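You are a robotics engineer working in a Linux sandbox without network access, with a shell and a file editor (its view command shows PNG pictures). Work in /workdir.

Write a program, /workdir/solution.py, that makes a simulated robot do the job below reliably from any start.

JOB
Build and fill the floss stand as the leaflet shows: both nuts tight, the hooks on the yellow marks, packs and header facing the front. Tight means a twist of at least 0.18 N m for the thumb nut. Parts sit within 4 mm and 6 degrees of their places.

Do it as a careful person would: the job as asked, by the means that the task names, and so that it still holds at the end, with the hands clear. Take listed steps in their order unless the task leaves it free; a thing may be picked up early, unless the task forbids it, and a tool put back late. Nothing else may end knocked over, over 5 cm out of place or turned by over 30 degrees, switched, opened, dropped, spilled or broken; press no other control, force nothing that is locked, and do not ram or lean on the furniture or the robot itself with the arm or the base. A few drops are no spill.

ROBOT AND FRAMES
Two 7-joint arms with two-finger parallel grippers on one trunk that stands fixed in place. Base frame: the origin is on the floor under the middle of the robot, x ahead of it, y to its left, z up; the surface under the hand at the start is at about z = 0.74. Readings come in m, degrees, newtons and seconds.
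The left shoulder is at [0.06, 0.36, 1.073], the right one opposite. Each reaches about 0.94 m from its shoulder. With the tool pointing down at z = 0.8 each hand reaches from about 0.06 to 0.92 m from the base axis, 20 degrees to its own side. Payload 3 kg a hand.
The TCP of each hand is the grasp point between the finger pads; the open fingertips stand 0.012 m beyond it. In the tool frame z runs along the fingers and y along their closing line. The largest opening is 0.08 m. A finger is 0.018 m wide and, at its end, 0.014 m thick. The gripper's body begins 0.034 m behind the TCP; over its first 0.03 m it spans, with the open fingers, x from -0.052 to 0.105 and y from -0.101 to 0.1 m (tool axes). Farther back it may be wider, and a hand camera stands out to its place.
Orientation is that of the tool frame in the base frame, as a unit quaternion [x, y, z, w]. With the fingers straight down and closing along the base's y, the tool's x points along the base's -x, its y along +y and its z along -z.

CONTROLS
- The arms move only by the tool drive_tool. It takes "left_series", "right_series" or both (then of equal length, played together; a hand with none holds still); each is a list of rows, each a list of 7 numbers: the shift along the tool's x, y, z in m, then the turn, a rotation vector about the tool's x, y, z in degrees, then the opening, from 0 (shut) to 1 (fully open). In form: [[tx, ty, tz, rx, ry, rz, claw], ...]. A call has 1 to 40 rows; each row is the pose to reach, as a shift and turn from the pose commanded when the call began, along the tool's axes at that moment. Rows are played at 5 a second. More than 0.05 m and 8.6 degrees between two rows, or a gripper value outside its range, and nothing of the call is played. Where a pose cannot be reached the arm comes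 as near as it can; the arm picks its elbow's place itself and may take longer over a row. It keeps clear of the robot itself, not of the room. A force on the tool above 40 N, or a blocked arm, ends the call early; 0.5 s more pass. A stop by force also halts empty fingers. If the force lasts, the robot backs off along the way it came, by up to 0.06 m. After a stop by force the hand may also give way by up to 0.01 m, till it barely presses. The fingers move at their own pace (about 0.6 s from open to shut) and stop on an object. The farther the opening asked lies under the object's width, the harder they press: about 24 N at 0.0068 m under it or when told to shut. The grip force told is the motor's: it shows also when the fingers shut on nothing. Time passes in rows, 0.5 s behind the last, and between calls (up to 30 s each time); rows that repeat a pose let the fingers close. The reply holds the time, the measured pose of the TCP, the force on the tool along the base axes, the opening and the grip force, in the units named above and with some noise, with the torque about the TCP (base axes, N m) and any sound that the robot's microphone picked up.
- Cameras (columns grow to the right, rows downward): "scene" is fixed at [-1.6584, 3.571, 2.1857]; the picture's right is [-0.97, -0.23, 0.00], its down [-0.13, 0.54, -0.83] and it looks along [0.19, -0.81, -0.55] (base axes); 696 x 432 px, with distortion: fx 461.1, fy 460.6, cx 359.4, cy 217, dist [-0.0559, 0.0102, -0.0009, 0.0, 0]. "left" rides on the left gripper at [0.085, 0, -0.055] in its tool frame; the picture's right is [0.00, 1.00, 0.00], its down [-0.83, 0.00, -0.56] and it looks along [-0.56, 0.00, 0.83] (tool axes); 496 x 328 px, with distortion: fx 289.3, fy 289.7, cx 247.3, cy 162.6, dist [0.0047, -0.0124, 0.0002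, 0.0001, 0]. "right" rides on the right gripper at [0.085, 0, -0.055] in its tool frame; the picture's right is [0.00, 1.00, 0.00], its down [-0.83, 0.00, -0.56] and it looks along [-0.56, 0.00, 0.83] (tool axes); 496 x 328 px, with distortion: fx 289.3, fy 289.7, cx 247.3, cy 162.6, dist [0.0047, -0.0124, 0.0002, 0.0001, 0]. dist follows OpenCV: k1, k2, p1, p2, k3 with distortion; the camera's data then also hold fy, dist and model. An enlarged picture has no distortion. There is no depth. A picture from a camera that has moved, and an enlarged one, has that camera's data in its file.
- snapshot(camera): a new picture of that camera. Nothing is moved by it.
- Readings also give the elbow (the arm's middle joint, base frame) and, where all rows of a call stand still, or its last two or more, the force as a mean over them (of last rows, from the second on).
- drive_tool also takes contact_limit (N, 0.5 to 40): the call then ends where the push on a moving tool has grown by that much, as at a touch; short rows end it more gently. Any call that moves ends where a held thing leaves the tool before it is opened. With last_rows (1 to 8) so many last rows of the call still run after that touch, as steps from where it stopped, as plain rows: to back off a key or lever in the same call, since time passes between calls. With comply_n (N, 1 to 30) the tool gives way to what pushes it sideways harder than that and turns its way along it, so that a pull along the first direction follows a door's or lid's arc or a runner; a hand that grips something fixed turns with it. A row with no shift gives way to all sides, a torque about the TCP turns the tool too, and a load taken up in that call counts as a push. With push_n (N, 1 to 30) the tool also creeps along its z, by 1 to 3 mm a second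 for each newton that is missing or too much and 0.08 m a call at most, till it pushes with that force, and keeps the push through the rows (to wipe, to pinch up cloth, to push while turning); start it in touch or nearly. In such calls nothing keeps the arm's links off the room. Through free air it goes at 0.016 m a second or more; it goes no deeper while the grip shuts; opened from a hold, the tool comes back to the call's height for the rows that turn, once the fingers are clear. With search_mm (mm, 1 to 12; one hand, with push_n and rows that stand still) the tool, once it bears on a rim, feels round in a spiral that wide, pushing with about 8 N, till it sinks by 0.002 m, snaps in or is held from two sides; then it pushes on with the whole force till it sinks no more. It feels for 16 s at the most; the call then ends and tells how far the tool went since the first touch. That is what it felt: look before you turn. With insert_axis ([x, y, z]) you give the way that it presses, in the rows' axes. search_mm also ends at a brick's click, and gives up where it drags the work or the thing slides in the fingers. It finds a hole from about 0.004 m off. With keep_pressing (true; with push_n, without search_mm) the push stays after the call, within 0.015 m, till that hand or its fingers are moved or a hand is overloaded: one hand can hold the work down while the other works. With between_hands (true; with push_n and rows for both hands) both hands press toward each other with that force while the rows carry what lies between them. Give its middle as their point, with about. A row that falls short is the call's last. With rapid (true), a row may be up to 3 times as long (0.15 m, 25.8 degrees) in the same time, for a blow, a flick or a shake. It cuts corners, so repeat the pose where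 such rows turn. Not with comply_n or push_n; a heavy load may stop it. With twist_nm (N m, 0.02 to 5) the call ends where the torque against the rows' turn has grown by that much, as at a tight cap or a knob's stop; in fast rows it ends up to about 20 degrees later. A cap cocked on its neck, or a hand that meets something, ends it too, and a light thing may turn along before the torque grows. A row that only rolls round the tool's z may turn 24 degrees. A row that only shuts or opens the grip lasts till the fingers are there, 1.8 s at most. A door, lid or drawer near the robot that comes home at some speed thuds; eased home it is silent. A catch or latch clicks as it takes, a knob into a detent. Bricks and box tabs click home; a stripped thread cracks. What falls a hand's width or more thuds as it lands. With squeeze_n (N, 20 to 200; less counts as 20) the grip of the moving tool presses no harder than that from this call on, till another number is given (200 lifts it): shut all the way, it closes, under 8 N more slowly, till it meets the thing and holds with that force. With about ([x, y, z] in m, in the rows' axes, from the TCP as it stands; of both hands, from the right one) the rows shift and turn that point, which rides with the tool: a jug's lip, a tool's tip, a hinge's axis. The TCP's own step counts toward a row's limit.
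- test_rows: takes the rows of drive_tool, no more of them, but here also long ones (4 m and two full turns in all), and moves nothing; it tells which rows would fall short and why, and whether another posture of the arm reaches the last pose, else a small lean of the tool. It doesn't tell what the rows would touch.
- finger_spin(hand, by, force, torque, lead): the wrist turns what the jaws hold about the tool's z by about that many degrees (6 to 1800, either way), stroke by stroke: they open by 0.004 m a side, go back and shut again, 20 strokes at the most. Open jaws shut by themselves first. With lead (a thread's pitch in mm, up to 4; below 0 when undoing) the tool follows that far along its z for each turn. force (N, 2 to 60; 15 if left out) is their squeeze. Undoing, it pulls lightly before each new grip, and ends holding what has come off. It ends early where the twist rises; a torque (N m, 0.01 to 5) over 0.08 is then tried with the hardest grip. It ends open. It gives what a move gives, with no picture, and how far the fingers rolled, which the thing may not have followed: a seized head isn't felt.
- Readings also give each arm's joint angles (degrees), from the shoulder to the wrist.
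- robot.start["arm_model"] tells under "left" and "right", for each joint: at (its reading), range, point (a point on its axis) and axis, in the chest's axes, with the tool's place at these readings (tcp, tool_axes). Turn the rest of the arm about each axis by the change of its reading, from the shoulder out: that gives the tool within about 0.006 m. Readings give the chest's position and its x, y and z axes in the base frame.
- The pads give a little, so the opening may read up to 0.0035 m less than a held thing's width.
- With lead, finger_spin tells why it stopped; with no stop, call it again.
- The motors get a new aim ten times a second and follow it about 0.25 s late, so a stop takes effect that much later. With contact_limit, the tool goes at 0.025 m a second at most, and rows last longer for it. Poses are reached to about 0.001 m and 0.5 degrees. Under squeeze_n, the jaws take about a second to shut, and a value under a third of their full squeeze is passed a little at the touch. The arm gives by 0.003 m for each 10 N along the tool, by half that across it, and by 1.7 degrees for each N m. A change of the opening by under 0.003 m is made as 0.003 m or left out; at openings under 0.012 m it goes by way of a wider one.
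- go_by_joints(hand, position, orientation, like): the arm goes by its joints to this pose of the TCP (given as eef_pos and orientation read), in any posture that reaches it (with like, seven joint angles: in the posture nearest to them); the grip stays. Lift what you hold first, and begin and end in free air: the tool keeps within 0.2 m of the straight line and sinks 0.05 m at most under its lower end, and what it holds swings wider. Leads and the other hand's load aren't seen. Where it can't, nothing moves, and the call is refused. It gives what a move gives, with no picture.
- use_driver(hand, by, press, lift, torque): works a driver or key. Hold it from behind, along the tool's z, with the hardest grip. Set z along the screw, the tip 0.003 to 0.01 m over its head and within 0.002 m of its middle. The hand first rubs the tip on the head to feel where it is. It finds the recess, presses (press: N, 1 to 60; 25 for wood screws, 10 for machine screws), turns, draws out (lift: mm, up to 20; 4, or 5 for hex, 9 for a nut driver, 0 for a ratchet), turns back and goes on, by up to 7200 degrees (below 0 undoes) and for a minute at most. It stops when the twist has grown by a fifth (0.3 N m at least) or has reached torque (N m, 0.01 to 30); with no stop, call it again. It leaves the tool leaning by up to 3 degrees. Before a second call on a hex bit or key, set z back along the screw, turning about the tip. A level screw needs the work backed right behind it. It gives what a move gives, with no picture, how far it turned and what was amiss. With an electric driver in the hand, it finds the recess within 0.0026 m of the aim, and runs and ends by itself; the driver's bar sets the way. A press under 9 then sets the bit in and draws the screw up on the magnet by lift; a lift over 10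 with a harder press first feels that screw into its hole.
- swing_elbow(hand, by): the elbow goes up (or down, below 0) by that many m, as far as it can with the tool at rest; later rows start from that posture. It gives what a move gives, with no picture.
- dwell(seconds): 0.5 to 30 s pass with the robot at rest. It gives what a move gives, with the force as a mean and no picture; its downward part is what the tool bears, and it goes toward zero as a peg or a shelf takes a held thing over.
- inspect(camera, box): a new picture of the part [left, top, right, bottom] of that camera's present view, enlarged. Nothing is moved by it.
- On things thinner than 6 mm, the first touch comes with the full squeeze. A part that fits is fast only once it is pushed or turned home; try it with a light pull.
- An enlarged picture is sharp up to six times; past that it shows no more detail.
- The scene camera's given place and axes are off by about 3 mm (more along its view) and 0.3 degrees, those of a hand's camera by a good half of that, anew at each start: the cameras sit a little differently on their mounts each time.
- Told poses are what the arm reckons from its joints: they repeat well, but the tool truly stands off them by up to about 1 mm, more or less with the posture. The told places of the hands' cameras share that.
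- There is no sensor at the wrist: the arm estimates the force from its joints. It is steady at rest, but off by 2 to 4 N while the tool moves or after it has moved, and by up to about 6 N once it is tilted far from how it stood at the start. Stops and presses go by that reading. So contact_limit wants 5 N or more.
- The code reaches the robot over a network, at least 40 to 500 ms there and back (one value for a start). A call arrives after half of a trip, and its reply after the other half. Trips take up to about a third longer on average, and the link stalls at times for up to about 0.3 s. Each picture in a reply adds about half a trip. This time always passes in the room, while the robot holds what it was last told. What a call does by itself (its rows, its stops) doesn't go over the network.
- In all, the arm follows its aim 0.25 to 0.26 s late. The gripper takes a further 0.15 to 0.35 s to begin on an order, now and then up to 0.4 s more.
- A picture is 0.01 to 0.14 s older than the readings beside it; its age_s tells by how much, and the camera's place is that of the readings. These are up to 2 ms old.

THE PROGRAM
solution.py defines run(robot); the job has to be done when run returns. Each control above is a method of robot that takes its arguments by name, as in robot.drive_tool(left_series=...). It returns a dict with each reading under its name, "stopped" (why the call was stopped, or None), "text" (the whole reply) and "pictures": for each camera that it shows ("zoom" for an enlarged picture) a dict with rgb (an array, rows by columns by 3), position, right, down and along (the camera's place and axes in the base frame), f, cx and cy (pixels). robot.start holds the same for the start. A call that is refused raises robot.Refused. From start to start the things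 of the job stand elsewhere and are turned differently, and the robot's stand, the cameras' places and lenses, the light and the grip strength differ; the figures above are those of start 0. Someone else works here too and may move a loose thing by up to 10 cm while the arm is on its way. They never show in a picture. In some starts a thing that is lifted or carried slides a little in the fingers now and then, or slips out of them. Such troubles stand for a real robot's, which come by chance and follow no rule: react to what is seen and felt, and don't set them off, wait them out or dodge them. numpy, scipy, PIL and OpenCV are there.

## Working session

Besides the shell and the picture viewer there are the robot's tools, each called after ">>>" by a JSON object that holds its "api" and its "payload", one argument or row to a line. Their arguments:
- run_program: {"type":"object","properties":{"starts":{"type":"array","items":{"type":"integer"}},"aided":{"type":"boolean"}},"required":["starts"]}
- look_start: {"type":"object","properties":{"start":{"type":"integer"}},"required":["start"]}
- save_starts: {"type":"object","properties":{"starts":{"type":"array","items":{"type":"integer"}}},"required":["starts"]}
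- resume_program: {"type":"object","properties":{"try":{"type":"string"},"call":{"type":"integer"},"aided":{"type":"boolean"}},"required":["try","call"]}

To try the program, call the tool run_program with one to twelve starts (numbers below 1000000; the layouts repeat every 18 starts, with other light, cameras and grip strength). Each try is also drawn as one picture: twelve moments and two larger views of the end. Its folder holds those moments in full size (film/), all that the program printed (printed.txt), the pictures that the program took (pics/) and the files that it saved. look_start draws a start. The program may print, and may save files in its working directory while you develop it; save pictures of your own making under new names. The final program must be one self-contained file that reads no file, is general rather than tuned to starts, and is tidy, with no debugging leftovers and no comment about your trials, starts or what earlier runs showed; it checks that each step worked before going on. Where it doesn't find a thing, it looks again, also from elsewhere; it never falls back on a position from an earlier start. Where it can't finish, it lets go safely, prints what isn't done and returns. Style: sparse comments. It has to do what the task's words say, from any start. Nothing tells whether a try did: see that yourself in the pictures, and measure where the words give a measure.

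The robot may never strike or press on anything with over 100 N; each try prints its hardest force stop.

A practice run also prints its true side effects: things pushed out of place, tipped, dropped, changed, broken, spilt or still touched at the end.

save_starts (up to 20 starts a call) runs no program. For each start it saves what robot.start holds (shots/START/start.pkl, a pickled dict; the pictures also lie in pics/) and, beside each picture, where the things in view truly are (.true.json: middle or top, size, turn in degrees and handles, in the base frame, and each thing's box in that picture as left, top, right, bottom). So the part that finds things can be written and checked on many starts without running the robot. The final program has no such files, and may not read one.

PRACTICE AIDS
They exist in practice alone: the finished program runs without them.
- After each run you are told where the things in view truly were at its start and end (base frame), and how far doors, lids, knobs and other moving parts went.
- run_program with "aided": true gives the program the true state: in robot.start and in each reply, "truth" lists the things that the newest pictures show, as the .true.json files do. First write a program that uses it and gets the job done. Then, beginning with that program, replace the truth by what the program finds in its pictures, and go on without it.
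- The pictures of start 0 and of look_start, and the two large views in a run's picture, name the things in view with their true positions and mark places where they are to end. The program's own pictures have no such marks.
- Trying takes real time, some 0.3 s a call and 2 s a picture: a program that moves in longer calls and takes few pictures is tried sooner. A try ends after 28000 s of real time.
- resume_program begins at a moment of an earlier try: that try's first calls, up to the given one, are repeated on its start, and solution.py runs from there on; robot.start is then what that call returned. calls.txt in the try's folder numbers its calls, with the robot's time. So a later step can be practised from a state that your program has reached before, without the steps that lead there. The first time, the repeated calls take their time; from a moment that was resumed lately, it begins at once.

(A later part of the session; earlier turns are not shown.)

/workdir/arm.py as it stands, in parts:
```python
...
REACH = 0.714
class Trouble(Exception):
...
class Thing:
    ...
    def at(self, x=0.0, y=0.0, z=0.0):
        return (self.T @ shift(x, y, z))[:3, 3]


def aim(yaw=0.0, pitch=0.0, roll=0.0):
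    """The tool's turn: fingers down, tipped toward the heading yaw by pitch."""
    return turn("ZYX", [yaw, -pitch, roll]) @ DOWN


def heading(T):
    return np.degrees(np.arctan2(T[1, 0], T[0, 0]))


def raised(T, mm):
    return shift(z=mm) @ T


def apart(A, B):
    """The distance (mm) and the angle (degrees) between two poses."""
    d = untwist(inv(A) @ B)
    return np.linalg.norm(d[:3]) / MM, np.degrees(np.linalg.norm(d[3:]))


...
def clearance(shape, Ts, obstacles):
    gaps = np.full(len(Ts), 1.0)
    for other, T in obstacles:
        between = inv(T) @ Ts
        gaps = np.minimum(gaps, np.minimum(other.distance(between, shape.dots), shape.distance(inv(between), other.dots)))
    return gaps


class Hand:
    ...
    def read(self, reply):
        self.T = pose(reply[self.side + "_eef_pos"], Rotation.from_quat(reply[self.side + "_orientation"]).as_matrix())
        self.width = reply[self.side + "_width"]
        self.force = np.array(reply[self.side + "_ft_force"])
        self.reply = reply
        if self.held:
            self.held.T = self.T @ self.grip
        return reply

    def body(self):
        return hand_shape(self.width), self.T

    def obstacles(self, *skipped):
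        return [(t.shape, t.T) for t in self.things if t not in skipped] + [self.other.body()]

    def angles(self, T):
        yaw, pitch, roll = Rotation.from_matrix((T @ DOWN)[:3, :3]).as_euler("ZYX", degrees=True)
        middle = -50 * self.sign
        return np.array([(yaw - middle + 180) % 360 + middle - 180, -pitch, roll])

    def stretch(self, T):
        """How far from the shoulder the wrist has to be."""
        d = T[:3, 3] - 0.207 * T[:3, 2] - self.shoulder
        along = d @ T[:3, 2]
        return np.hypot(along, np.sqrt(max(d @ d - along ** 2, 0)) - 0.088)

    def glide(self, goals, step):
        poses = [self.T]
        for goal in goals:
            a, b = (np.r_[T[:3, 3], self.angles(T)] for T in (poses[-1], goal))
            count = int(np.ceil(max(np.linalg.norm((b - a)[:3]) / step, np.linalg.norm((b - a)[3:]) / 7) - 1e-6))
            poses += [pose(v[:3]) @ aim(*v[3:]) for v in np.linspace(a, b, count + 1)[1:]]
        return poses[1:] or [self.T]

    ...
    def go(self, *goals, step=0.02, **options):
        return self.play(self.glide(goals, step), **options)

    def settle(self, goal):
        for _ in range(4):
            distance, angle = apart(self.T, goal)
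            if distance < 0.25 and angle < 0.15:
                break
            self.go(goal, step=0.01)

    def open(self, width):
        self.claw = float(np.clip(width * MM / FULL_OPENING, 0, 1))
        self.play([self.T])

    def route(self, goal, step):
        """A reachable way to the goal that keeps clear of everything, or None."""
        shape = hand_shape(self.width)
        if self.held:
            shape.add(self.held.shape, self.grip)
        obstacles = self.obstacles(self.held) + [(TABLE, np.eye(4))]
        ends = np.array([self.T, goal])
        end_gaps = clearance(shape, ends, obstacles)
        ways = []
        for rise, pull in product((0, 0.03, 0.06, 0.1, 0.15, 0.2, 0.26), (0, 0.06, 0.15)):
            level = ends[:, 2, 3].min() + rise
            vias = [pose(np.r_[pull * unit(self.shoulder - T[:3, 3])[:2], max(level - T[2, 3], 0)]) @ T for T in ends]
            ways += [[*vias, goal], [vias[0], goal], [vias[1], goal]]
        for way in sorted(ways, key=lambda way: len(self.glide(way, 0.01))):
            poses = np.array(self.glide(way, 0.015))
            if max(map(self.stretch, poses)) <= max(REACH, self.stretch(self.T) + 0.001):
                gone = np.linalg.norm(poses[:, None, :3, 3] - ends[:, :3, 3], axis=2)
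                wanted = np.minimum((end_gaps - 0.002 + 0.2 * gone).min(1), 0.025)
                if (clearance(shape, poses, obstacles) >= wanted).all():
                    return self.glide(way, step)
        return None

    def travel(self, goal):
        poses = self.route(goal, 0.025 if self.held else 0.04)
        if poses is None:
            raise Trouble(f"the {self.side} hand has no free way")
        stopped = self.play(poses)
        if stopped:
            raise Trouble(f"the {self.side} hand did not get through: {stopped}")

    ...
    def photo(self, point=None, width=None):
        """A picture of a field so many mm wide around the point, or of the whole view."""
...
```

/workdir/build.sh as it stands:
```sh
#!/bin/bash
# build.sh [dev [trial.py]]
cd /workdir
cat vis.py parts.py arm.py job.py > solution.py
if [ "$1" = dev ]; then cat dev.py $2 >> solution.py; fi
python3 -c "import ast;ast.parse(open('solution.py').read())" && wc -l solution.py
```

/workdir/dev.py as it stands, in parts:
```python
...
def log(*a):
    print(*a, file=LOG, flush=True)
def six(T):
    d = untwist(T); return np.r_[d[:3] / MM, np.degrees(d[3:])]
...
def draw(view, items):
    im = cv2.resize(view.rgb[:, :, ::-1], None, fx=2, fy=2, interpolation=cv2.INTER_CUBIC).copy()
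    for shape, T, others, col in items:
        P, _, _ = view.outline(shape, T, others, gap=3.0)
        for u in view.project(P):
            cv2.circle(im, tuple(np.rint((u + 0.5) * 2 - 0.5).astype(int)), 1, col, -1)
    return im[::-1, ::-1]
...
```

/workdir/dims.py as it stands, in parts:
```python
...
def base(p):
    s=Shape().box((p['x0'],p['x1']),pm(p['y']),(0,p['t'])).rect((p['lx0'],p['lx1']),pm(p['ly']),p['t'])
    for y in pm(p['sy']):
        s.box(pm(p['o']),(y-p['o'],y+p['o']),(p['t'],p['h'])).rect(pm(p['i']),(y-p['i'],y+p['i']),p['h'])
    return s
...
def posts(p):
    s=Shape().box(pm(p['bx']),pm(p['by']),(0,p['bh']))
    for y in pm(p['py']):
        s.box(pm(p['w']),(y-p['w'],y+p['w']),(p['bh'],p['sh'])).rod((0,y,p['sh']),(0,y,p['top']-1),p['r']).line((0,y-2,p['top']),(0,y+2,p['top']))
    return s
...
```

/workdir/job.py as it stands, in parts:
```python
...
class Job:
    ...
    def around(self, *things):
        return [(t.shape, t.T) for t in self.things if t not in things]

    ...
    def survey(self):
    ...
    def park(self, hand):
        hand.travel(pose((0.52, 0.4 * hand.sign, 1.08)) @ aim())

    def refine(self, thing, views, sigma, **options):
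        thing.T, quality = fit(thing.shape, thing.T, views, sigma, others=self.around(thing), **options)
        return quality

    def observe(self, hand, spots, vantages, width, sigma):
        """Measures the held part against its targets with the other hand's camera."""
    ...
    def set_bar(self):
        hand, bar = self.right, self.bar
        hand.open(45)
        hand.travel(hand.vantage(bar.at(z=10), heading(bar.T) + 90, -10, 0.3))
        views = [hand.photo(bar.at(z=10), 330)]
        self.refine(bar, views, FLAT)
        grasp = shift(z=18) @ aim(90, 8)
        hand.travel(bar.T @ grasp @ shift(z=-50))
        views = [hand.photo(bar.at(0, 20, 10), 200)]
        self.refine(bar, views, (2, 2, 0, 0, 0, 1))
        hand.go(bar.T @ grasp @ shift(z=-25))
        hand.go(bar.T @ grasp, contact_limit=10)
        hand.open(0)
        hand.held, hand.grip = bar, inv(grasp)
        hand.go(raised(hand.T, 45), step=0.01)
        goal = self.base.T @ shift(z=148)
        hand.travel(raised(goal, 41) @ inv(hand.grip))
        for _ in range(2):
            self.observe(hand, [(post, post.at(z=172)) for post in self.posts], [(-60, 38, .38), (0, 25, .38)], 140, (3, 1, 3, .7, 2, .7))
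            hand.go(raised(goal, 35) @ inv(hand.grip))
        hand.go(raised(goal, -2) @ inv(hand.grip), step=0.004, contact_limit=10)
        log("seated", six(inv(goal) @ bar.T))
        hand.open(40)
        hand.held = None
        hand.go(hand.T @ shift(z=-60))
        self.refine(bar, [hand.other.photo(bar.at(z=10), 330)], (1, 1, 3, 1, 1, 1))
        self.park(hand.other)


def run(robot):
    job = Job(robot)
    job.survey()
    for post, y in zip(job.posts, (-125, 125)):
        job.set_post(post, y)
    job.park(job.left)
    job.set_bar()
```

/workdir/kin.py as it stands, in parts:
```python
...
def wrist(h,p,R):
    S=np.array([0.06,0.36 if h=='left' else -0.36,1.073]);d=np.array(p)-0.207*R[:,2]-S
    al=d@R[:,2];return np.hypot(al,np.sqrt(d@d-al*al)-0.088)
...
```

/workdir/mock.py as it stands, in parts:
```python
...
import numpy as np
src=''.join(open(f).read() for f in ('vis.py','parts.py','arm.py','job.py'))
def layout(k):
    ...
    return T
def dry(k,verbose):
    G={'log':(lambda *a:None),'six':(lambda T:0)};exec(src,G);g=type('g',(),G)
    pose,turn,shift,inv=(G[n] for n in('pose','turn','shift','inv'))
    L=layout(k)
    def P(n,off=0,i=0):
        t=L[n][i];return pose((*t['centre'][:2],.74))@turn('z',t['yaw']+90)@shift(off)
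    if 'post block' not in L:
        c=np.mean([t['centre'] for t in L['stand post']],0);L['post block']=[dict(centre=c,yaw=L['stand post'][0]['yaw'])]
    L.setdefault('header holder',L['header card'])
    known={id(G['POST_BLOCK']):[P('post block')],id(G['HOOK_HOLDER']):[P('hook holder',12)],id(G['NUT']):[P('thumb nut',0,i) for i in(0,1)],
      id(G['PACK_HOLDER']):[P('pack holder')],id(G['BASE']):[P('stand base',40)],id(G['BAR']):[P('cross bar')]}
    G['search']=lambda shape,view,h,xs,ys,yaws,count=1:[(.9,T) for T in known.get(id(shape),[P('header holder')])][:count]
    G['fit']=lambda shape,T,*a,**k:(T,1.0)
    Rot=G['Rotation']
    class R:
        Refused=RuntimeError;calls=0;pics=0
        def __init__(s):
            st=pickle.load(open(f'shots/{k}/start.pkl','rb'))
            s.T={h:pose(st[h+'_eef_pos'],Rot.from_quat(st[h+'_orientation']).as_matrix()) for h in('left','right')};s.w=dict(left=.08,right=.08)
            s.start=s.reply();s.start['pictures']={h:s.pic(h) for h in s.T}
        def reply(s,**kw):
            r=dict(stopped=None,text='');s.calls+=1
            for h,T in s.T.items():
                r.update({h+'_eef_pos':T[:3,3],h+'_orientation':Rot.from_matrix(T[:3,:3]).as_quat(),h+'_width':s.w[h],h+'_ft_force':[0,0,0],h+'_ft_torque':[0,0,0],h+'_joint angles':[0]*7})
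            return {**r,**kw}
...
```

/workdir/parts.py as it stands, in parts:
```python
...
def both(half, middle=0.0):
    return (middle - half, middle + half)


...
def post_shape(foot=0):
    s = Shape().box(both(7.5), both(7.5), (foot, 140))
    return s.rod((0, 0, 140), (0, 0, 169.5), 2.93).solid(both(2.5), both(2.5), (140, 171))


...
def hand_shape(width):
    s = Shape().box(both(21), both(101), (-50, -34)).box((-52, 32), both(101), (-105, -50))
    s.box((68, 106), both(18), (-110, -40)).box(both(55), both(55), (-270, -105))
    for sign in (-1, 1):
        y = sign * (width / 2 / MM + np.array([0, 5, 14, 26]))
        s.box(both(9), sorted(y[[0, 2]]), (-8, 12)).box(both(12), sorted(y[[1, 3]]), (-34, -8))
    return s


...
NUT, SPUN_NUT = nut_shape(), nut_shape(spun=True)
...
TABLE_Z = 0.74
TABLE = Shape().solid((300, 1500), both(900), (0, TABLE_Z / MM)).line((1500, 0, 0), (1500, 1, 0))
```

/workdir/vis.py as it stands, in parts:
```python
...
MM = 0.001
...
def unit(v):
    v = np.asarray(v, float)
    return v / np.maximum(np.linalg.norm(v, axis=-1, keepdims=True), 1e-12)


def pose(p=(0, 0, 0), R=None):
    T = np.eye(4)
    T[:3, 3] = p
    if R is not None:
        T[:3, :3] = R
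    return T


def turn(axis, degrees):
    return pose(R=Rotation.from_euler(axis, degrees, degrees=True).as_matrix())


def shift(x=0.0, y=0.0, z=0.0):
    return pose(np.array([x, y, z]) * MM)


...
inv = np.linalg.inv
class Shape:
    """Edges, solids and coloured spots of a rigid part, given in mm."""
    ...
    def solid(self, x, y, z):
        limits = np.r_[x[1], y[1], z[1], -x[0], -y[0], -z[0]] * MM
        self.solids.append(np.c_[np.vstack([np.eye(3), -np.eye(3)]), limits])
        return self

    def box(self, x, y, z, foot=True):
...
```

```bash
cd /workdir && D=$(ls -d runs/* | tail -1); echo $D; cat $D/log.txt | grep -v -e 'fit[1-9] ' | cut -c1-200
```

```text
runs/013_start1
(0, 0, 1) [-0.2 -1.  -0.   0.   0.   0. ]
(0, 0, 1) [-0.01 -1.1   0.1   0.    0.    0.  ]
(0, 0, 1) [-0.01 -1.1  -0.1   0.    0.    0.  ]
(0, 0, -1) [-0.01 -1.2  -0.1   0.    0.    0.  ]
(0, 0, -1) [-0.2 -1.  -0.2  0.   0.   0. ]
(0, 0, -1) [-0.1 -1.2 -0.1  0.   0.   0. ]
(0, 0, 0) [-0.1 -1.2 -0.   0.   0.   0. ]
(0, 0, 0) [-0.1 -1.2 -0.   0.   0.   0. ]
(0, 0, 0.2) [-0.1 -1.2 -0.2  0.   0.   0. ]
(0, 0, 0.2) [-0.1 -1.2 -0.4  0.   0.   0. ]
(0, 0, 0.2) [-0.1 -1.2 -0.6  0.   0.   0. ]
(0, 0, 10) [-0.02 -1.3  -0.4   0.    0.    0.  ]
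(0, 0, 10) [-0.04 -1.   -0.1   0.    0.    0.  ]
(0, 0, 10) [ 0.04 -1.   -0.6   0.    0.    0.  ]
(0, 0, -10) [ 0.06 -1.1  -0.5  -0.   -0.11  0.  ]
(0, 0, -10) [ 0.48 -1.    0.    0.    0.    0.  ]
(0, 0, -10) [ 0.3  -0.3  -0.1   0.   -0.11 -0.11]
(1, 0, 0) [ 0.7 -1.  -0.4  0.   0.   0. ]
(1, 0, 0) [ 0.5 -1.2 -0.2  0.   0.   0. ]
(1, 0, 0) [ 0.7  -1.01 -0.29  0.    0.    0.  ]
#1 t=146 drive l n=1  p=[ 521.   401.4 1078.6] F=[ 0.7  0.8 -0.2] w=80.0 
#2 t=148 drive l n=4  p=[ 555.7  281.5 1135.1] F=[ 0.9  0.4 -0.2] w=80.0 
#5 t=150 drive r n=1  p=[ 516.6 -398.8 1080.6] F=[-0.9 -0.9  0. ] w=80.0 
#6 t=152 drive r n=4  p=[ 554.7 -280.1 1135.3] F=[-1.2 -1.5 -0.7] w=80.0 
#11 t=158 drive l n=4  p=[ 521.   398.5 1080.5] F=[0.  0.2 0.9] w=80.0 
#12 t=160 drive r n=7  p=[ 520.9  -29.6 1119.1] F=[-0.6 -1.  -0.2] w=80.0 
   fit10 BAR q=0.94 d=[ 1.16 -0.51 -0.  ] r=[ 0.   -0.   -0.48] at=[581.16 -52.51 740.  ]
#14 t=165 drive r n=10  p=[ 519.9 -399.9 1077.8] F=[ 0.1 -0.3  0.6] w=80.0 
#15 t=167 drive r n=9  p=[ 601.8 -100.6  998.2] F=[-1.6 -1.3  0.8] w=80.0 
#16 t=171 drive l n=16  p=[ 538.2  135.8 1082.4] F=[ 1.2 -1.9  2.2] w=80.0 
#18 t=175 drive l n=16  p=[ 519.2  400.9 1079.3] F=[ 0.5 -0.4  0.9] w=80.0 
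#19 t=176 drive r n=1  p=[ 601.3 -100.7  998.6] F=[-0.6 -1.2  0.1] w=45.0 
#20 t=180 drive r n=14  p=[ 582.5 -102.1  955. ] F=[-0.6 -0.7  0.8] w=45.0 
   fit11 BAR q=0.94 d=[ 1.29  0.36 -0.  ] r=[-0.   -0.   -0.04] at=[582.45 -52.15 740.  ]
#22 t=182 drive r n=4  p=[583.2 -58.2 807.9] F=[-0.9 -0.1  1. ] w=45.0 
   fit12 BAR q=0.75 d=[-0.08 -0.53 -0.  ] r=[-0.   -0.    0.03] at=[582.37 -52.68 740.  ]
#24 t=184 drive r n=2  p=[582.  -56.3 782. ] F=[-1.1 -1.1  1.6] w=45.0 
#25 t=185 drive r n=2 {'contact_limit': 10} p=[582.3 -53.3 757.6] F=[ 0.3 -0.8  1.8] w=45.0 
#26 t=187 drive r n=1  p=[582.3 -53.5 757.8] F=[ 0.2 -1.7  1.3] w=15.5 
#27 t=189 drive r n=5  p=[582.3 -53.  802.8] F=[-1.2  0.4 -0.8] w=15.5 
#28 t=192 drive r n=11  p=[764.2  -3.2 947.2] F=[-1.9 -0.9 -0.6] w=15.5 
#29 t=196 drive l n=11  p=[ 631.9  223.8 1043.8] F=[ 1.8 -0.3  2.4] w=80.0 
   fit13 POST q=0.90 d=[1.84 0.77 0.88] r=[-0.01  0.02  0.01] at=[ 764.38 -126.26  748.88]
   fit14 POST q=0.96 d=[1.89 1.17 0.27] r=[0. 0. 0.] at=[765.07 124.18 748.27]
#32 t=199 drive l n=9  p=[ 556.5   46.9 1087.9] F=[ 1.3 -1.5  0.6] w=80.0 
      left hand out of reach, approached as far as the arm can: row 8 (row 8: the arm would meet the other arm; short by 0.027 m and 7.0 degrees)
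Traceback (most recent call last):
  File "solution.py", line 806, in run
    (globals().get("trial") or _run)(Spy(robot))
    ~~~~~~~~~~~~~~~~~~~~~~~~~~~~~~~~^^^^^^^^^^^^
  File "solution.py", line 826, in trial
    job.set_bar()
    ~~~~~~~~~~~^^
  File "solution.py", line 731, in set_bar
    self.observe(hand, [(post, post.at(z=172)) for post in self.posts], [(-60, 38, .38), (0, 25, .38)], 140, (3, 1, 3, .7, 2, .7))
    ~~~~~~~~~~~~^^^^^^^^^^^^^^^^^^^^^^^^^^^^^^^^^^^^^^^^^^^^^^^^^^^^^^^^^^^^^^^^^^^^^^^^^^^^^^^^^^^^^^^^^^^^^^^^^^^^^^^^^^^^^^^^^^
  File "solution.py", line 674, in observe
    eye.travel(eye.vantage(np.mean([point for _, point in spots], axis=0), *vantage))
    ~~~~~~~~~~^^^^^^^^^^^^^^^^^^^^^^^^^^^^^^^^^^^^^^^^^^^^^^^^^^^^^^^^^^^^^^^^^^^^^^^
  File "solution.py", line 586, in travel
    raise Trouble(f"the {self.side} hand did not get through: {stopped}")
<run_path>.Trouble: the left hand did not get through: it fell short

cpu 8.632285247
```

```bash
cd /workdir && cat > m2.py <<'E'
import sys,cv2,numpy as np,os
# m2.py ncols scale files -> v/a.png
n=int(sys.argv[1]);sc=float(sys.argv[2]);ims=[]
for f in sys.argv[3:]:
    a=cv2.imread(f)
    if '/pics/' in f and 'scene' not in f: a=a[::-1,::-1].copy()
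    a=cv2.resize(a,(int(496*sc),int(324*sc)),interpolation=cv2.INTER_AREA)
    cv2.putText(a,os.path.basename(f)[:-4],(4,14),0,0.5,(255,0,0),1);ims.append(a)
while len(ims)%n: ims.append(ims[0]*0)
cv2.imwrite('v/a.png',np.vstack([np.hstack(ims[i:i+n]) for i in range(0,len(ims),n)]))
E
D=runs/013_start1; python3 m2.py 2 1.4 $D/hand.jpg $D/fit012_0.jpg $D/fit013_0.jpg $D/fit014_0.jpg runs/012_start1/fit029_{0,1}.jpg
```

```text
(no output)
```

View /workdir/v/a.png

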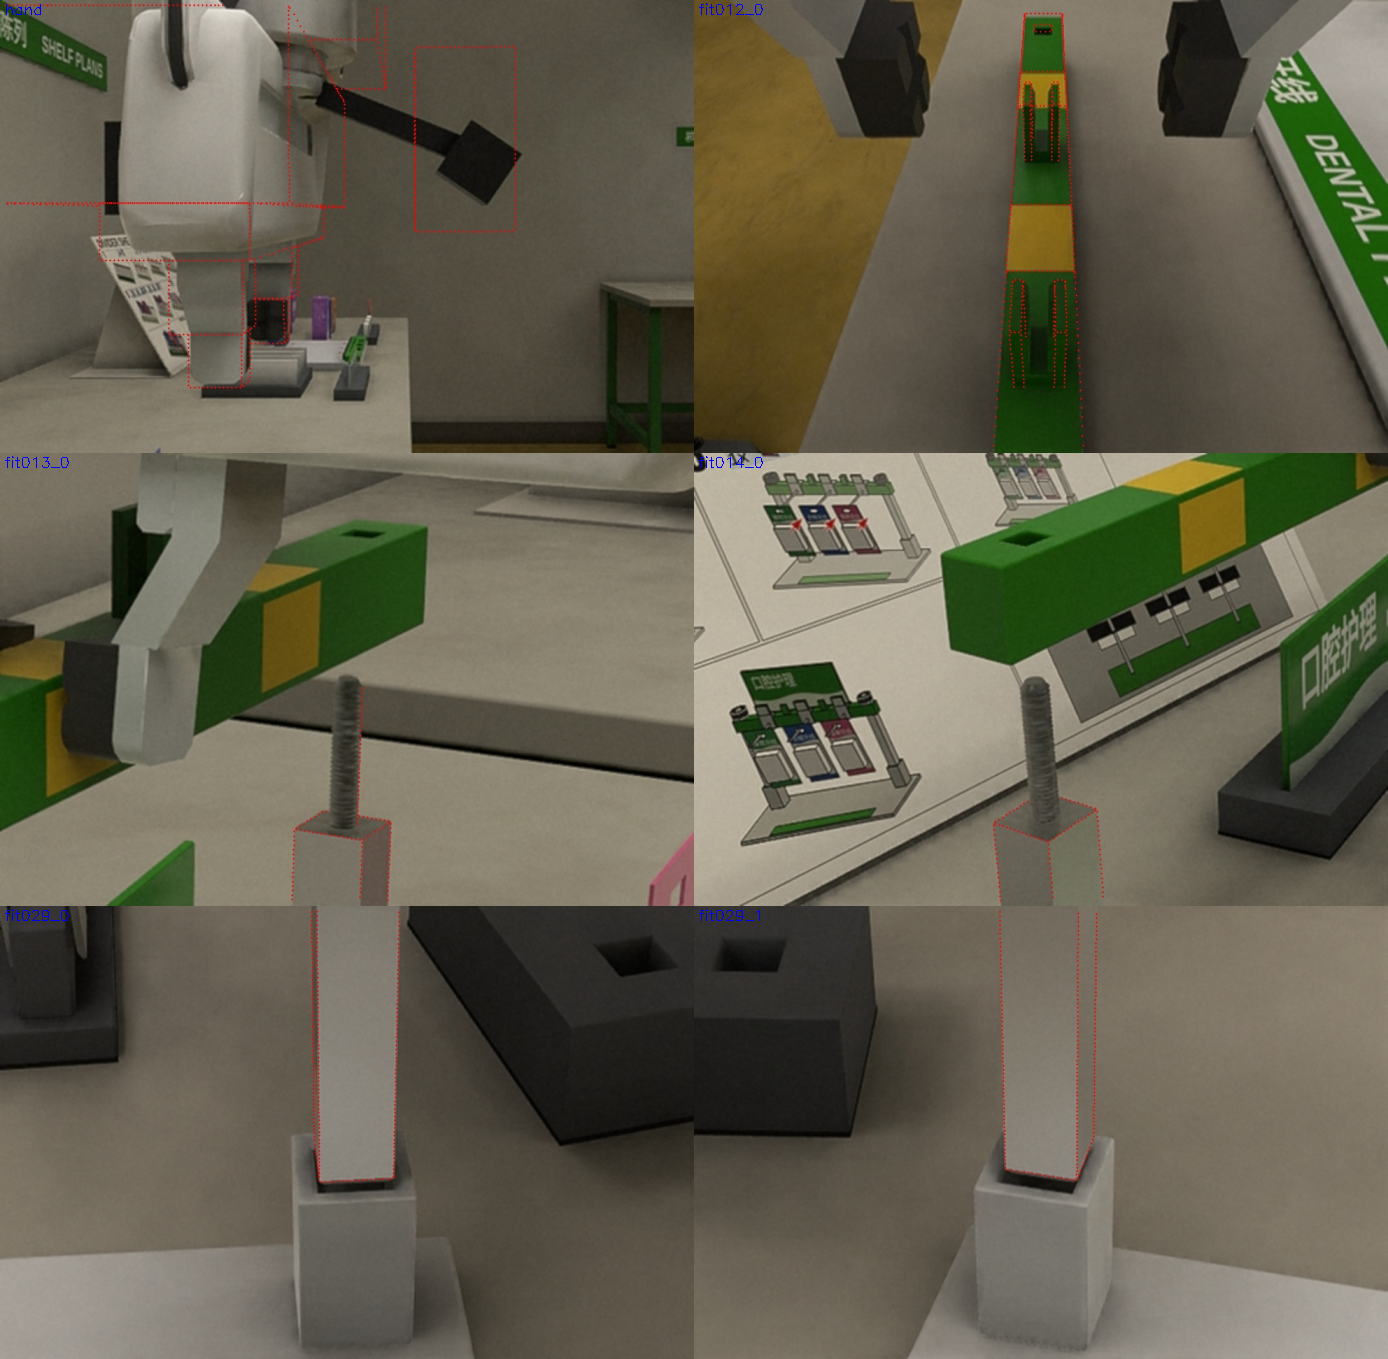

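```bash
cd /workdir && python3 - <<'E'
s=open('parts.py').read()
s=s.replace('.solid(both(2.5), both(2.5), (140, 171))','.solid(both(2), both(2), (140, 171))')
s=s.replace('s.box((68, 106), both(18), (-110, -40))','s.box((68, 108), both(16), (-90, -48)).box((20, 80), both(8), (-105, -68))')
open('parts.py','w').write(s)
s=open('arm.py').read()
s=s.replace('''        self.force = np''','''        self.elbow = np.array(reply[self.side + "_elbow"])
        self.force = np''')
s=s.replace('''    def obstacles(self, *skipped):
        return [(t.shape, t.T) for t in self.things if t not in skipped] + [self.other.body()]
''','''    def forearm(self):
        reach = self.wrist(self.T) - self.elbow
        side = unit(np.cross([0, 0, 1], reach))
        return FOREARM, pose(self.elbow, np.c_[unit(reach), side, np.cross(unit(reach), side)])

    def obstacles(self, *skipped):
        things = [(t.shape, t.T) for t in self.things if t not in skipped]
        return things + [self.other.body(), self.other.forearm(), (TABLE, np.eye(4))]
''')
s=s.replace('''    def stretch(self, T):
        """How far from the shoulder the wrist has to be."""
        d = T[:3, 3] - 0.207 * T[:3, 2] - self.shoulder
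        along = d @ T[:3, 2]
        return np.hypot(along, np.sqrt(max(d @ d - along ** 2, 0)) - 0.088)
''','''    def wrist(self, T):
        d = T[:3, 3] - 0.207 * T[:3, 2] - self.shoulder
        return self.shoulder + d - 0.088 * unit(d - d @ T[:3, 2] * T[:3, 2])

    def stretch(self, T):
        return np.linalg.norm(self.wrist(T) - self.shoulder)
''')
s=s.replace(' + [(TABLE, np.eye(4))]\n        ends','\n        ends')
s=s.replace('''        for _ in range(4):
            distance, angle = apart(self.T, goal)
            if distance < 0.25 and angle < 0.15:
                break
            self.go(goal, step=0.01)
''','''        for _ in range(4):
            distance, angle = apart(self.T, goal)
            if distance < 0.3 and angle < 0.3:
                break
            self.go(pose(goal[:3, 3], (goal if angle >= 0.3 else self.T)[:3, :3]), step=0.01)
''')
s=s.replace('''    def travel(self, goal):''','''    def choose(self, poses, width, *skipped, gap=6):
        """The first of the poses that is in reach and leaves the hand that much room (mm), else the roomiest."""
        poses = np.array([T for T in poses if self.stretch(T) < REACH - 0.004 and abs(self.angles(T)[0] + 50 * self.sign) < 115])
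        if not len(poses):
            raise Trouble(f"it is out of the {self.side} hand's reach")
        gaps = clearance(hand_shape(width * MM), poses, self.obstacles(*skipped)[:-1])
        return poses[np.argmax(np.minimum(gaps, gap * MM))]

    def travel(self, goal):''')
open('arm.py','w').write(s)
open('parts.py','a').write('FOREARM = Shape().box((-50, 450), both(75), (-70, 90))\n')
s=open('mock.py').read()
s=s.replace("h+'_width':s.w[h],","h+'_elbow':elbow(h,T),h+'_width':s.w[h],")
s=s.replace("def dry(k,verbose):","""def elbow(h,T):
    S=np.array([.06,.36 if h=='left' else -.36,1.073]);d=T[:3,3]-.207*T[:3,2]-S;p=d-d@T[:3,2]*T[:3,2];d=d-.088*p/np.linalg.norm(p)
    L=min(np.linalg.norm(d),.7185);u=d/np.linalg.norm(d);a=(.3266**2-.3928**2+L*L)/2/L;up=np.array([0,0,1])-u[2]*u
    return S+a*u+np.sqrt(.3266**2-a*a)*up/np.linalg.norm(up)
def dry(k,verbose):""")
open('mock.py','w').write(s)

s=open('job.py').read()
s=s.replace('(0, 25, .38)]','(-15, 38, .38)]').replace("hand.go(raised(goal, 35) @ inv(hand.grip))","hand.settle(raised(goal, 35) @ inv(hand.grip))")
s=s.replace('''

def run(robot):''','''
    def take_nut(self, hand, nut, pitches):
        ahead = heading(pose(R=np.diag([1.0, 1, 1]))) + np.degrees(np.arctan2(*(nut.at() - hand.shoulder)[1::-1]))
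        yaws = ahead + np.array([0, -20, 20, -40, 40, -60, 60, -80, 80, -100, 100])
        hand.open(55)
        T = hand.choose([pose(nut.at(z=17)) @ aim(yaw, pitch) for pitch in pitches for yaw in yaws], 55, nut, gap=12)
        hand.travel(T @ shift(z=-90))
        self.refine(nut, [hand.photo(nut.at(z=8), 130)], (5, 5, 0, 0, 0, 10))
        T[:3, 3] = nut.at(z=17)
        hand.go(T @ shift(z=-35))
        self.refine(nut, [hand.photo(nut.at(z=8), 80)], (1.5, 1.5, 0, 0, 0, 10))
        T[:3, 3] = nut.at(z=17)
        hand.go(T @ shift(z=-4), contact_limit=10)
        hand.settle(T)
        hand.open(0)
        hand.held, hand.grip = nut, inv(hand.T) @ nut.T
        hand.go(raised(hand.T, 30), step=0.01)

    def ferry(self, nut):
        hand = self.left
        self.take_nut(hand, nut, (0, 12, 24, 36))
        yaw = hand.angles(hand.T)[0]
        goal = pose((0.58, 0.0, TABLE_Z)) @ turn("z", heading(nut.T) - yaw - 30)
        hand.travel(raised(goal, 15) @ inv(hand.grip))
        hand.go(raised(goal, -2) @ inv(hand.grip), step=0.004, contact_limit=6)
        hand.open(55)
        hand.held = None
        nut.T = goal
        hand.go(hand.T @ shift(z=-40))

    def set_nut(self, hand, nut, post):
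        if hand.stretch(pose(nut.at(z=100)) @ aim()) > REACH - 0.004:
            self.ferry(nut)
            if hand is self.right:
                self.park(self.left)
        self.take_nut(hand, nut, (0,))
        yaw = hand.angles(hand.T)[0]
        goal = pose(post.at(z=160)) @ turn("z", heading(nut.T) - yaw - 60 * hand.sign)
        hand.travel(raised(goal, 19) @ inv(hand.grip))
        log("grip", six(hand.grip))
        self.refine(nut, [hand.photo(nut.at(z=8), 70)], (1.5, .3, 1, .5, 2, 10), frame=hand.T)
        hand.grip = inv(hand.T) @ nut.T
        log("grip", six(hand.grip))
        for _ in range(1):
            self.observe(hand, [(post, post.at(z=172))], [(85 * hand.sign, 38, .34), (25 * hand.sign, 38, .38)], 100, (2, 1, 2, .7, 1, 3))
            hand.settle(raised(goal, 14) @ inv(hand.grip))
        log("grip", six(hand.grip))
        hand.go(raised(goal, 6) @ inv(hand.grip), step=0.002, contact_limit=6)
        log("on stud", six(inv(goal) @ nut.T))
        cv2.imwrite(f"nut{hand.side}0.jpg", draw(hand.other.photo(post.at(z=172), 80), []))
        hand.held = None
        for k in range(5):
            hand.read(self.robot.finger_spin(hand=hand.side, by=1800 if k else 360, force=15, torque=0.25, lead=1.0))
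            cv2.imwrite(f"nut{hand.side}{k+1}.jpg", draw(hand.other.photo(post.at(z=172), 80), []))
            log(hand.reply["text"][-300:], hand.reply.keys(), hand.angles(hand.T))
            if hand.T[2, 3] < goal[2, 3] + 0.018:
                break
        nut.T = goal
        hand.claw = 0.6
        hand.go(raised(hand.T, 40))
        self.park(hand.other)


def run(robot):''').replace('''    job.set_bar()
''','''    job.set_bar()
    job.park(job.right)
    job.set_nut(job.left, job.nuts[0], job.posts[1])
    job.set_nut(job.right, job.nuts[1], job.posts[0])
    job.park(job.right)
''')
open('job.py','w').write(s)
s=open('mock.py').read()
s=s.replace("'six':(lambda T:0)}","'six':(lambda T:0),'draw':lambda *a:np.zeros((2,2,3),np.uint8)}").replace("    Rot=G['Rotation']","    Rot=G['Rotation'];G['cv2'].imwrite=lambda *a:0")
open('mock.py','w').write(s)
E
cat > trial.py <<'E'

def trial(robot):
    job = Job(robot)
    job.survey()
    for post, y in zip(job.posts, (-125, 125)):
        post.T = job.base.T @ shift(0, y, 8)
    r = robot.r.test_rows(right_series=[[-0.5,0,0,0,0,0,1]]); log(r)
    r = robot.r.test_rows(right_series=[[-0.05,0,0,0,0,0,1]]); log(r)
    job.set_bar()
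    job.park(job.right)
    job.set_nut(job.left, job.nuts[0], job.posts[1])
    job.set_nut(job.right, job.nuts[1], job.posts[0])
    job.park(job.right)
E
python3 mock.py 1 | tail -62; ./build.sh dev trial.py
```

```text
l 1 [ 615.  299. 1079.] [-0. -0.  0.] st 0.516 
l 3 [ 555.  280. 1135.] [ 0. -0.  0.] st 0.493 
r 1 [ 545. -253. 1035.] [ 0. -0.  0.] st 0.442 
r 3 [ 555. -280. 1135.] [ 0. -0.  0.] st 0.493 
l 4 [ 520.  400. 1080.] [ 0. -0.  0.] st 0.431 
r 7 [ 520.  -30. 1120.] [ 0. -5.  0.] st 0.557 
r 10 [ 520. -400. 1080.] [ 0. -0.  0.] st 0.431 
l 8 [719. 198. 981.] [12. 15.  0.] st 0.552 
l 1 [719. 198. 981.] [12. 15.  0.] st 0.552 
l 4 [809. 217. 919.] [12. 40.  0.] st 0.572 
l 2 [831. 221. 892.] [12. 40. -0.] st 0.595 
l 2 [847. 225. 873.] [12. 40. -0.] st 0.612 {'contact_limit': 10}
l 1 [847. 225. 873.] [12. 40. -0.] st 0.612 
l 5 [847. 225. 918.] [12. 40. -0.] st 0.607 
l 18 [ 765. -125.  927.] [-90.  40.   0.] st 0.704 
r 13 [ 748. -318.  986.] [85. 20. -0.] st 0.604 
r 10 [ 563. -179.  998.] [15. 20.  0.] st 0.391 
l 1 [ 765. -125.  919.] [-90.  40.  -0.] st 0.704 
r 10 [ 748. -318.  986.] [85. 20. -0.] st 0.604 
r 10 [ 563. -179.  998.] [15. 20.  0.] st 0.391 
l 12 [ 765. -125.  873.] [-90.  40.   0.] st 0.706 {'contact_limit': 10}
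l 1 [ 765. -125.  873.] [-90.  40.   0.] st 0.706 
l 3 [765. -86. 919.] [-90.  40.  -0.] st 0.687 
r 6 [ 520. -400. 1080.] [ 0. -0. -0.] st 0.431 
l 16 [705. 262. 981.] [12. 15. -0.] st 0.525 
l 1 [705. 262. 981.] [12. 15. -0.] st 0.525 
l 4 [795. 281. 919.] [12. 40. -0.] st 0.546 
l 2 [817. 286. 892.] [12. 40. -0.] st 0.57 
l 2 [833. 289. 873.] [12. 40. -0.] st 0.588 {'contact_limit': 10}
l 1 [833. 289. 873.] [12. 40. -0.] st 0.588 
l 5 [833. 289. 918.] [12. 40. -0.] st 0.582 
l 16 [765. 125. 927.] [-90.  40.  -0.] st 0.625 
r 13 [748. -68. 986.] [85. 20. -0.] st 0.637 
r 10 [563.  71. 998.] [15. 20. -0.] st 0.523 
l 1 [765. 125. 919.] [-90.  40.  -0.] st 0.625 
r 10 [748. -68. 986.] [85. 20.  0.] st 0.637 
r 10 [563.  71. 998.] [15. 20. -0.] st 0.523 
l 12 [765. 125. 873.] [-90.  40.  -0.] st 0.626 {'contact_limit': 10}
l 1 [765. 125. 873.] [-90.  40.  -0.] st 0.626 
l 3 [765. 164. 919.] [-90.  40.  -0.] st 0.62 
r 12 [ 520. -400. 1080.] [ 0. -0. -0.] st 0.431 
l 15 [ 520.  400. 1080.] [ 0. -0. -0.] st 0.431 
r 1 [ 520. -400. 1080.] [ 0. -0. -0.] st 0.431 
r 14 [ 584. -100.  955.] [ 92. -10.   0.] st 0.521 
r 4 [582. -58. 808.] [92.  8.  0.] st 0.507 
r 2 [582. -54. 783.] [92.  8.  0.] st 0.512 
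r 2 [582. -51. 758.] [92.  8.  0.] st 0.518 {'contact_limit': 10}
r 1 [582. -51. 758.] [92.  8.  0.] st 0.518 
r 5 [582. -51. 803.] [92.  8.  0.] st 0.51 
r 12 [765.   0. 947.] [90.  8.  0.] st 0.695 
l 11 [ 635.  226. 1043.] [-60.  38.   0.] st 0.441 
l 7 [ 513.   68. 1043.] [-15.  38.  -0.] st 0.357 
r 1 [765.   0. 941.] [90.  8.  0.] st 0.694 
l 7 [ 635.  226. 1043.] [-60.  38.  -0.] st 0.441 
l 7 [ 513.   68. 1043.] [-15.  38.  -0.] st 0.357 
r 10 [765.  -0. 904.] [90.  8.  0.] st 0.692 {'contact_limit': 10}
r 1 [765.  -0. 904.] [90.  8.  0.] st 0.692 
r 3 [765.  -8. 963.] [90.  8.  0.] st 0.693 
l 9 [ 520.  400. 1080.] [ 0. -0.  0.] st 0.431 
r 13 [ 520. -400. 1080.] [ 0. -0. -0.] st 0.431 
l 1 [ 520.  400. 1080.] [ 0. -0.  0.] st 0.431 
1 Trouble("it is out of the left hand's reach") ['set_nut:self.ferry(nut)', 'ferry:self.take_nut(hand, nut, (0, 12, 24, 36))', 'take_nut:T = hand.choose([pose(nut.at(z=17)) @ aim(yaw, pitch) for pitch in pit']
904 solution.py
```

```bash
cd /workdir && python3 - <<'E'
s=open('arm.py').read()
s=s.replace('''    def glide(self, goals, step):''','''    def bearing(self, point):
        return np.degrees(np.arctan2(point[1] - self.shoulder[1], point[0] - self.shoulder[0]))

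    def reaches(self, T):
        roll = (self.angles(T)[0] - self.bearing(self.wrist(T))) * self.sign
        return self.stretch(T) < REACH - 0.003 and -192 < roll < 102

    def glide(self, goals, step):''')
s=s.replace("if self.stretch(T) < REACH - 0.004 and abs(self.angles(T)[0] + 50 * self.sign) < 115]","if self.reaches(T)]")
s=s.replace("self.obstacles(*skipped)[:-1])","self.obstacles(*skipped)[:-1])\n        gaps[clearance(hand_shape(width * MM), poses, [(TABLE, np.eye(4))]) < 1.5 * MM] = -1")
open('arm.py','w').write(s)
s=open('job.py').read()
a=s.index('    def take_nut');b=s.index('        yaw = hand.angles(hand.T)[0]\n        goal = pose(post.at')
s=s[:a]+'''    def take_nut(self, hand, nut, tilts):
        ahead = hand.bearing(nut.at())
        grasps = [pose(nut.at(z=17)) @ turn("z", ahead + swing) @ turn("y", -tilt) @ aim(yaw * hand.sign) @ shift(z=-tilt / 12)
                  for tilt in tilts for swing in ((0, -20, 20, -40, 40) if tilt else range(0, -360, -20)) for yaw in (0, -180)]
        hand.open(55)
        grasp = pose(-nut.at()) @ hand.choose(grasps, 55, nut, gap=12)
        hand.travel(pose(nut.at()) @ grasp @ shift(z=-80))
        self.refine(nut, [hand.photo(nut.at(z=8), 130)], (5, 5, 0, 0, 0, 10))
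        hand.go(pose(nut.at()) @ grasp @ shift(z=-35))
        self.refine(nut, [hand.photo(nut.at(z=8), 80)], (1.5, 1.5, 0, 0, 0, 10))
        hand.go(pose(nut.at()) @ grasp @ shift(z=-4), contact_limit=10)
        hand.settle(pose(nut.at()) @ grasp)
        hand.open(0)
        hand.held, hand.grip = nut, inv(hand.T) @ nut.T
        hand.go(raised(hand.T, 30), step=0.01)

    def ferry(self, nut, taker):
        hand = self.left
        self.take_nut(hand, nut, (0, 12, 24, 36, 46))
        spots = np.array([pose((x, y, TABLE_Z)) for x in np.arange(0.58, 0.86, 0.02) for y in np.arange(-0.44, 0.45, 0.02)])
        spots = spots[clearance(NUT, spots, self.around(nut)) > 45 * MM]
        spots = sorted((T for T in spots if taker.stretch(raised(T, 100) @ aim()) < REACH - 0.02), key=lambda T: apart(T, nut.T)[0])
        yaw = heading(nut.T) - hand.bearing(nut.at())
        T = hand.choose([T @ turn("z", yaw + hand.bearing(T[:3, 3])) @ inv(hand.grip) for T in spots], 55, nut, gap=20)
        hand.travel(raised(T, 15))
        hand.go(raised(T, -1.5), step=0.004, contact_limit=6)
        hand.open(55)
        hand.held = None
        nut.T = T @ hand.grip
        hand.go(hand.T @ shift(z=-40))

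    def set_nut(self, hand, nut, post):
        if hand.stretch(pose(nut.at(z=100)) @ aim()) > REACH - 0.004:
            self.park(self.right)
            self.ferry(nut, hand)
        self.park(hand.other)
        self.take_nut(hand, nut, (0,))
'''+s[b:]
s=s.replace('''    job.set_nut(job.left, job.nuts[0], job.posts[1])
    job.set_nut(job.right, job.nuts[1], job.posts[0])
''','''    job.nuts.sort(key=lambda nut: -nut.at()[0])
    job.set_nut(job.left, job.nuts[0], job.posts[1])
    job.set_nut(job.right, job.nuts[1], job.posts[0])
''')
open('job.py','w').write(s)
E
sed -i 's/^    job.set_nut(job.left/    job.nuts.sort(key=lambda nut: -nut.at()[0])\n&/' trial.py
python3 mock.py 1 | tail -n +62; ./build.sh dev trial.py
```

```text
l 1 [ 520.  400. 1080.] [ 0. -0.  0.] st 0.431 
l 24 [866. 302. 826.] [-156.  -44.    0.] st 0.629 
l 1 [880. 298. 815.] [-163.  -46.    0.] st 0.641 
l 3 [911. 308. 784.] [-163.  -46.    0.] st 0.678 
l 2 [933. 314. 762.] [-163.  -46.    0.] st 0.704 {'contact_limit': 10}
l 1 [935. 315. 760.] [-163.  -46.    0.] st 0.708 
l 1 [935. 315. 760.] [-163.  -46.    0.] st 0.708 
l 3 [935. 315. 790.] [-163.  -46.    0.] st 0.699 
l 23 [597. 160. 775.] [-180.  -46.   -0.] st 0.421 
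l 5 [597. 160. 758.] [-180.  -46.    0.] st 0.429 {'contact_limit': 6}
l 1 [597. 160. 758.] [-180.  -46.    0.] st 0.429 
l 2 [568. 160. 786.] [-180.  -46.    0.] st 0.392 
r 1 [ 520. -400. 1080.] [ 0. -0. -0.] st 0.431 
l 1 [568. 160. 786.] [-180.  -46.    0.] st 0.392 
l 24 [599. 160. 836.] [-27.  -2.   0.] st 0.494 
l 1 [600. 160. 837.] [-20.  -0.   0.] st 0.489 
l 3 [600. 160. 792.] [-20.  -0.   0.] st 0.493 
l 2 [600. 160. 761.] [-20.  -0.   0.] st 0.499 {'contact_limit': 10}
l 1 [600. 160. 757.] [-20.  -0.   0.] st 0.5 
l 1 [600. 160. 757.] [-20.  -0.   0.] st 0.5 
l 3 [600. 160. 787.] [-20.  -0.   0.] st 0.494 
l 13 [765. 125. 942.] [-60.  -0.  -0.] st 0.66 
r 14 [ 746.  -97. 1031.] [85. 38.  0.] st 0.611 
r 9 [ 528.   15. 1043.] [25. 38. -0.] st 0.414 
l 1 [765. 125. 937.] [-60.  -0.  -0.] st 0.659 
l 4 [765. 125. 929.] [-60.  -0.   0.] st 0.658 {'contact_limit': 6}
l 2 [765. 125. 969.] [-60.  -0.   0.] st 0.663 
r 11 [ 520. -400. 1080.] [ 0. -0.  0.] st 0.431 
r 1 [ 520. -400. 1080.] [ 0. -0.  0.] st 0.431 
l 1 [765. 125. 969.] [-60.  -0.   0.] st 0.663 
l 12 [823. 410. 837.] [ 4. -0. -0.] st 0.677 
l 3 [823. 410. 792.] [ 4. -0.  0.] st 0.681 
l 2 [823. 410. 761.] [ 4. -0.  0.] st 0.685 {'contact_limit': 10}
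l 1 [823. 410. 757.] [ 4. -0.  0.] st 0.685 
l 1 [823. 410. 757.] [ 4. -0.  0.] st 0.685 
l 3 [823. 410. 787.] [ 4. -0.  0.] st 0.681 
l 21 [580. 160. 772.] [-21.  -0.   0.] st 0.478 
l 5 [580. 160. 756.] [-21.  -0.   0.] st 0.482 {'contact_limit': 6}
l 1 [580. 160. 756.] [-21.  -0.   0.] st 0.482 
l 2 [580. 160. 796.] [-21.  -0.   0.] st 0.474 
l 10 [ 520.  400. 1080.] [ 0. -0. -0.] st 0.431 
r 1 [ 520. -400. 1080.] [ 0. -0.  0.] st 0.431 
r 16 [580. 160. 837.] [45. -0.  0.] st 0.648 
r 3 [580. 160. 792.] [45. -0.  0.] st 0.652 
r 2 [580. 160. 761.] [45. -0.  0.] st 0.656 {'contact_limit': 10}
r 1 [580. 160. 757.] [45. -0.  0.] st 0.657 
r 1 [580. 160. 757.] [45. -0.  0.] st 0.657 
r 3 [580. 160. 787.] [45. -0.  0.] st 0.652 
r 23 [ 765. -125.  942.] [60. -0.  0.] st 0.66 
l 14 [ 746.   97. 1031.] [-85.  38.  -0.] st 0.611 
l 9 [ 528.  -15. 1043.] [-25.  38.  -0.] st 0.414 
r 1 [ 765. -125.  937.] [60. -0.  0.] st 0.659 
r 4 [ 765. -125.  929.] [60. -0.  0.] st 0.658 {'contact_limit': 6}
r 2 [ 765. -125.  969.] [60. -0.  0.] st 0.663 
l 11 [ 520.  400. 1080.] [ 0. -0. -0.] st 0.431 
r 10 [ 520. -400. 1080.] [-0. -0.  0.] st 0.431 
1 ok 128 60 26
916 solution.py
```

>>> {"api": "resume_program", "payload": {
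  "try": "012_start1",
  "call": 85,
  "aided": true
}}

```text
start 1: the program ran to its end; ended at 562 s after 162 calls; force stops 1, the hardest at 55 N; side effects: none; picture: runs/014_start1/film.png
truly, at the start (base frame, m): stand post middle [0.833, 0.29, 0.831], turned -78.0 degrees; stand post middle [0.847, 0.225, 0.831], turned -78.0 degrees; cross bar middle [0.582, -0.051, 0.759], turned -88.0 degrees; display hook middle [0.648, 0.394, 0.78], turned -88.0 degrees; display hook middle [0.65, 0.332, 0.78], turned -88.0 degrees; display hook middle [0.653, 0.27, 0.78], turned -88.0 degrees; mint floss pack middle [0.724, -0.321, 0.8], turned -87.0 degrees; waxed floss pack middle [0.729, -0.401, 0.8], turned -87.0 degrees; berry floss pack middle [0.72, -0.241, 0.8], turned -87.0 degrees; header card middle [0.867, -0.192, 0.784], turned -83.0 degrees; thumb nut middle [0.938, 0.316, 0.748], turned -64.0 degrees; thumb nut middle [0.823, 0.41, 0.748], turned -91.0 degrees; hook holder middle [0.677, 0.333, 0.76], turned -88.0 degrees; pack holder middle [0.732, -0.321, 0.75], turned -87.0 degrees; post block middle [0.84, 0.257, 0.758], turned -78.0 degrees; stand base middle [0.725, 0.0, 0.764], turned -90.0 degrees
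truly, at the end (base frame, m): stand post middle [0.765, 0.125, 0.833], turned 180.0 degrees; stand post middle [0.765, -0.125, 0.833], turned 179.0 degrees; cross bar middle [0.765, 0.0, 0.907], turned -90.0 degrees; display hook middle [0.648, 0.395, 0.78], turned -88.0 degrees; display hook middle [0.65, 0.334, 0.779], turned -88.0 degrees; display hook middle [0.652, 0.271, 0.779], turned -88.0 degrees; mint floss pack middle [0.724, -0.321, 0.8], turned -87.0 degrees; waxed floss pack middle [0.729, -0.401, 0.8], turned -87.0 degrees; berry floss pack middle [0.72, -0.241, 0.8], turned -87.0 degrees; header card middle [0.867, -0.192, 0.784], turned -83.0 degrees; thumb nut middle [0.938, 0.316, 0.748], turned -64.0 degrees; thumb nut middle [0.765, -0.125, 0.916], turned -118.0 degrees; hook holder middle [0.677, 0.334, 0.76], turned -88.0 degrees; pack holder middle [0.732, -0.321, 0.75], turned -87.0 degrees
```

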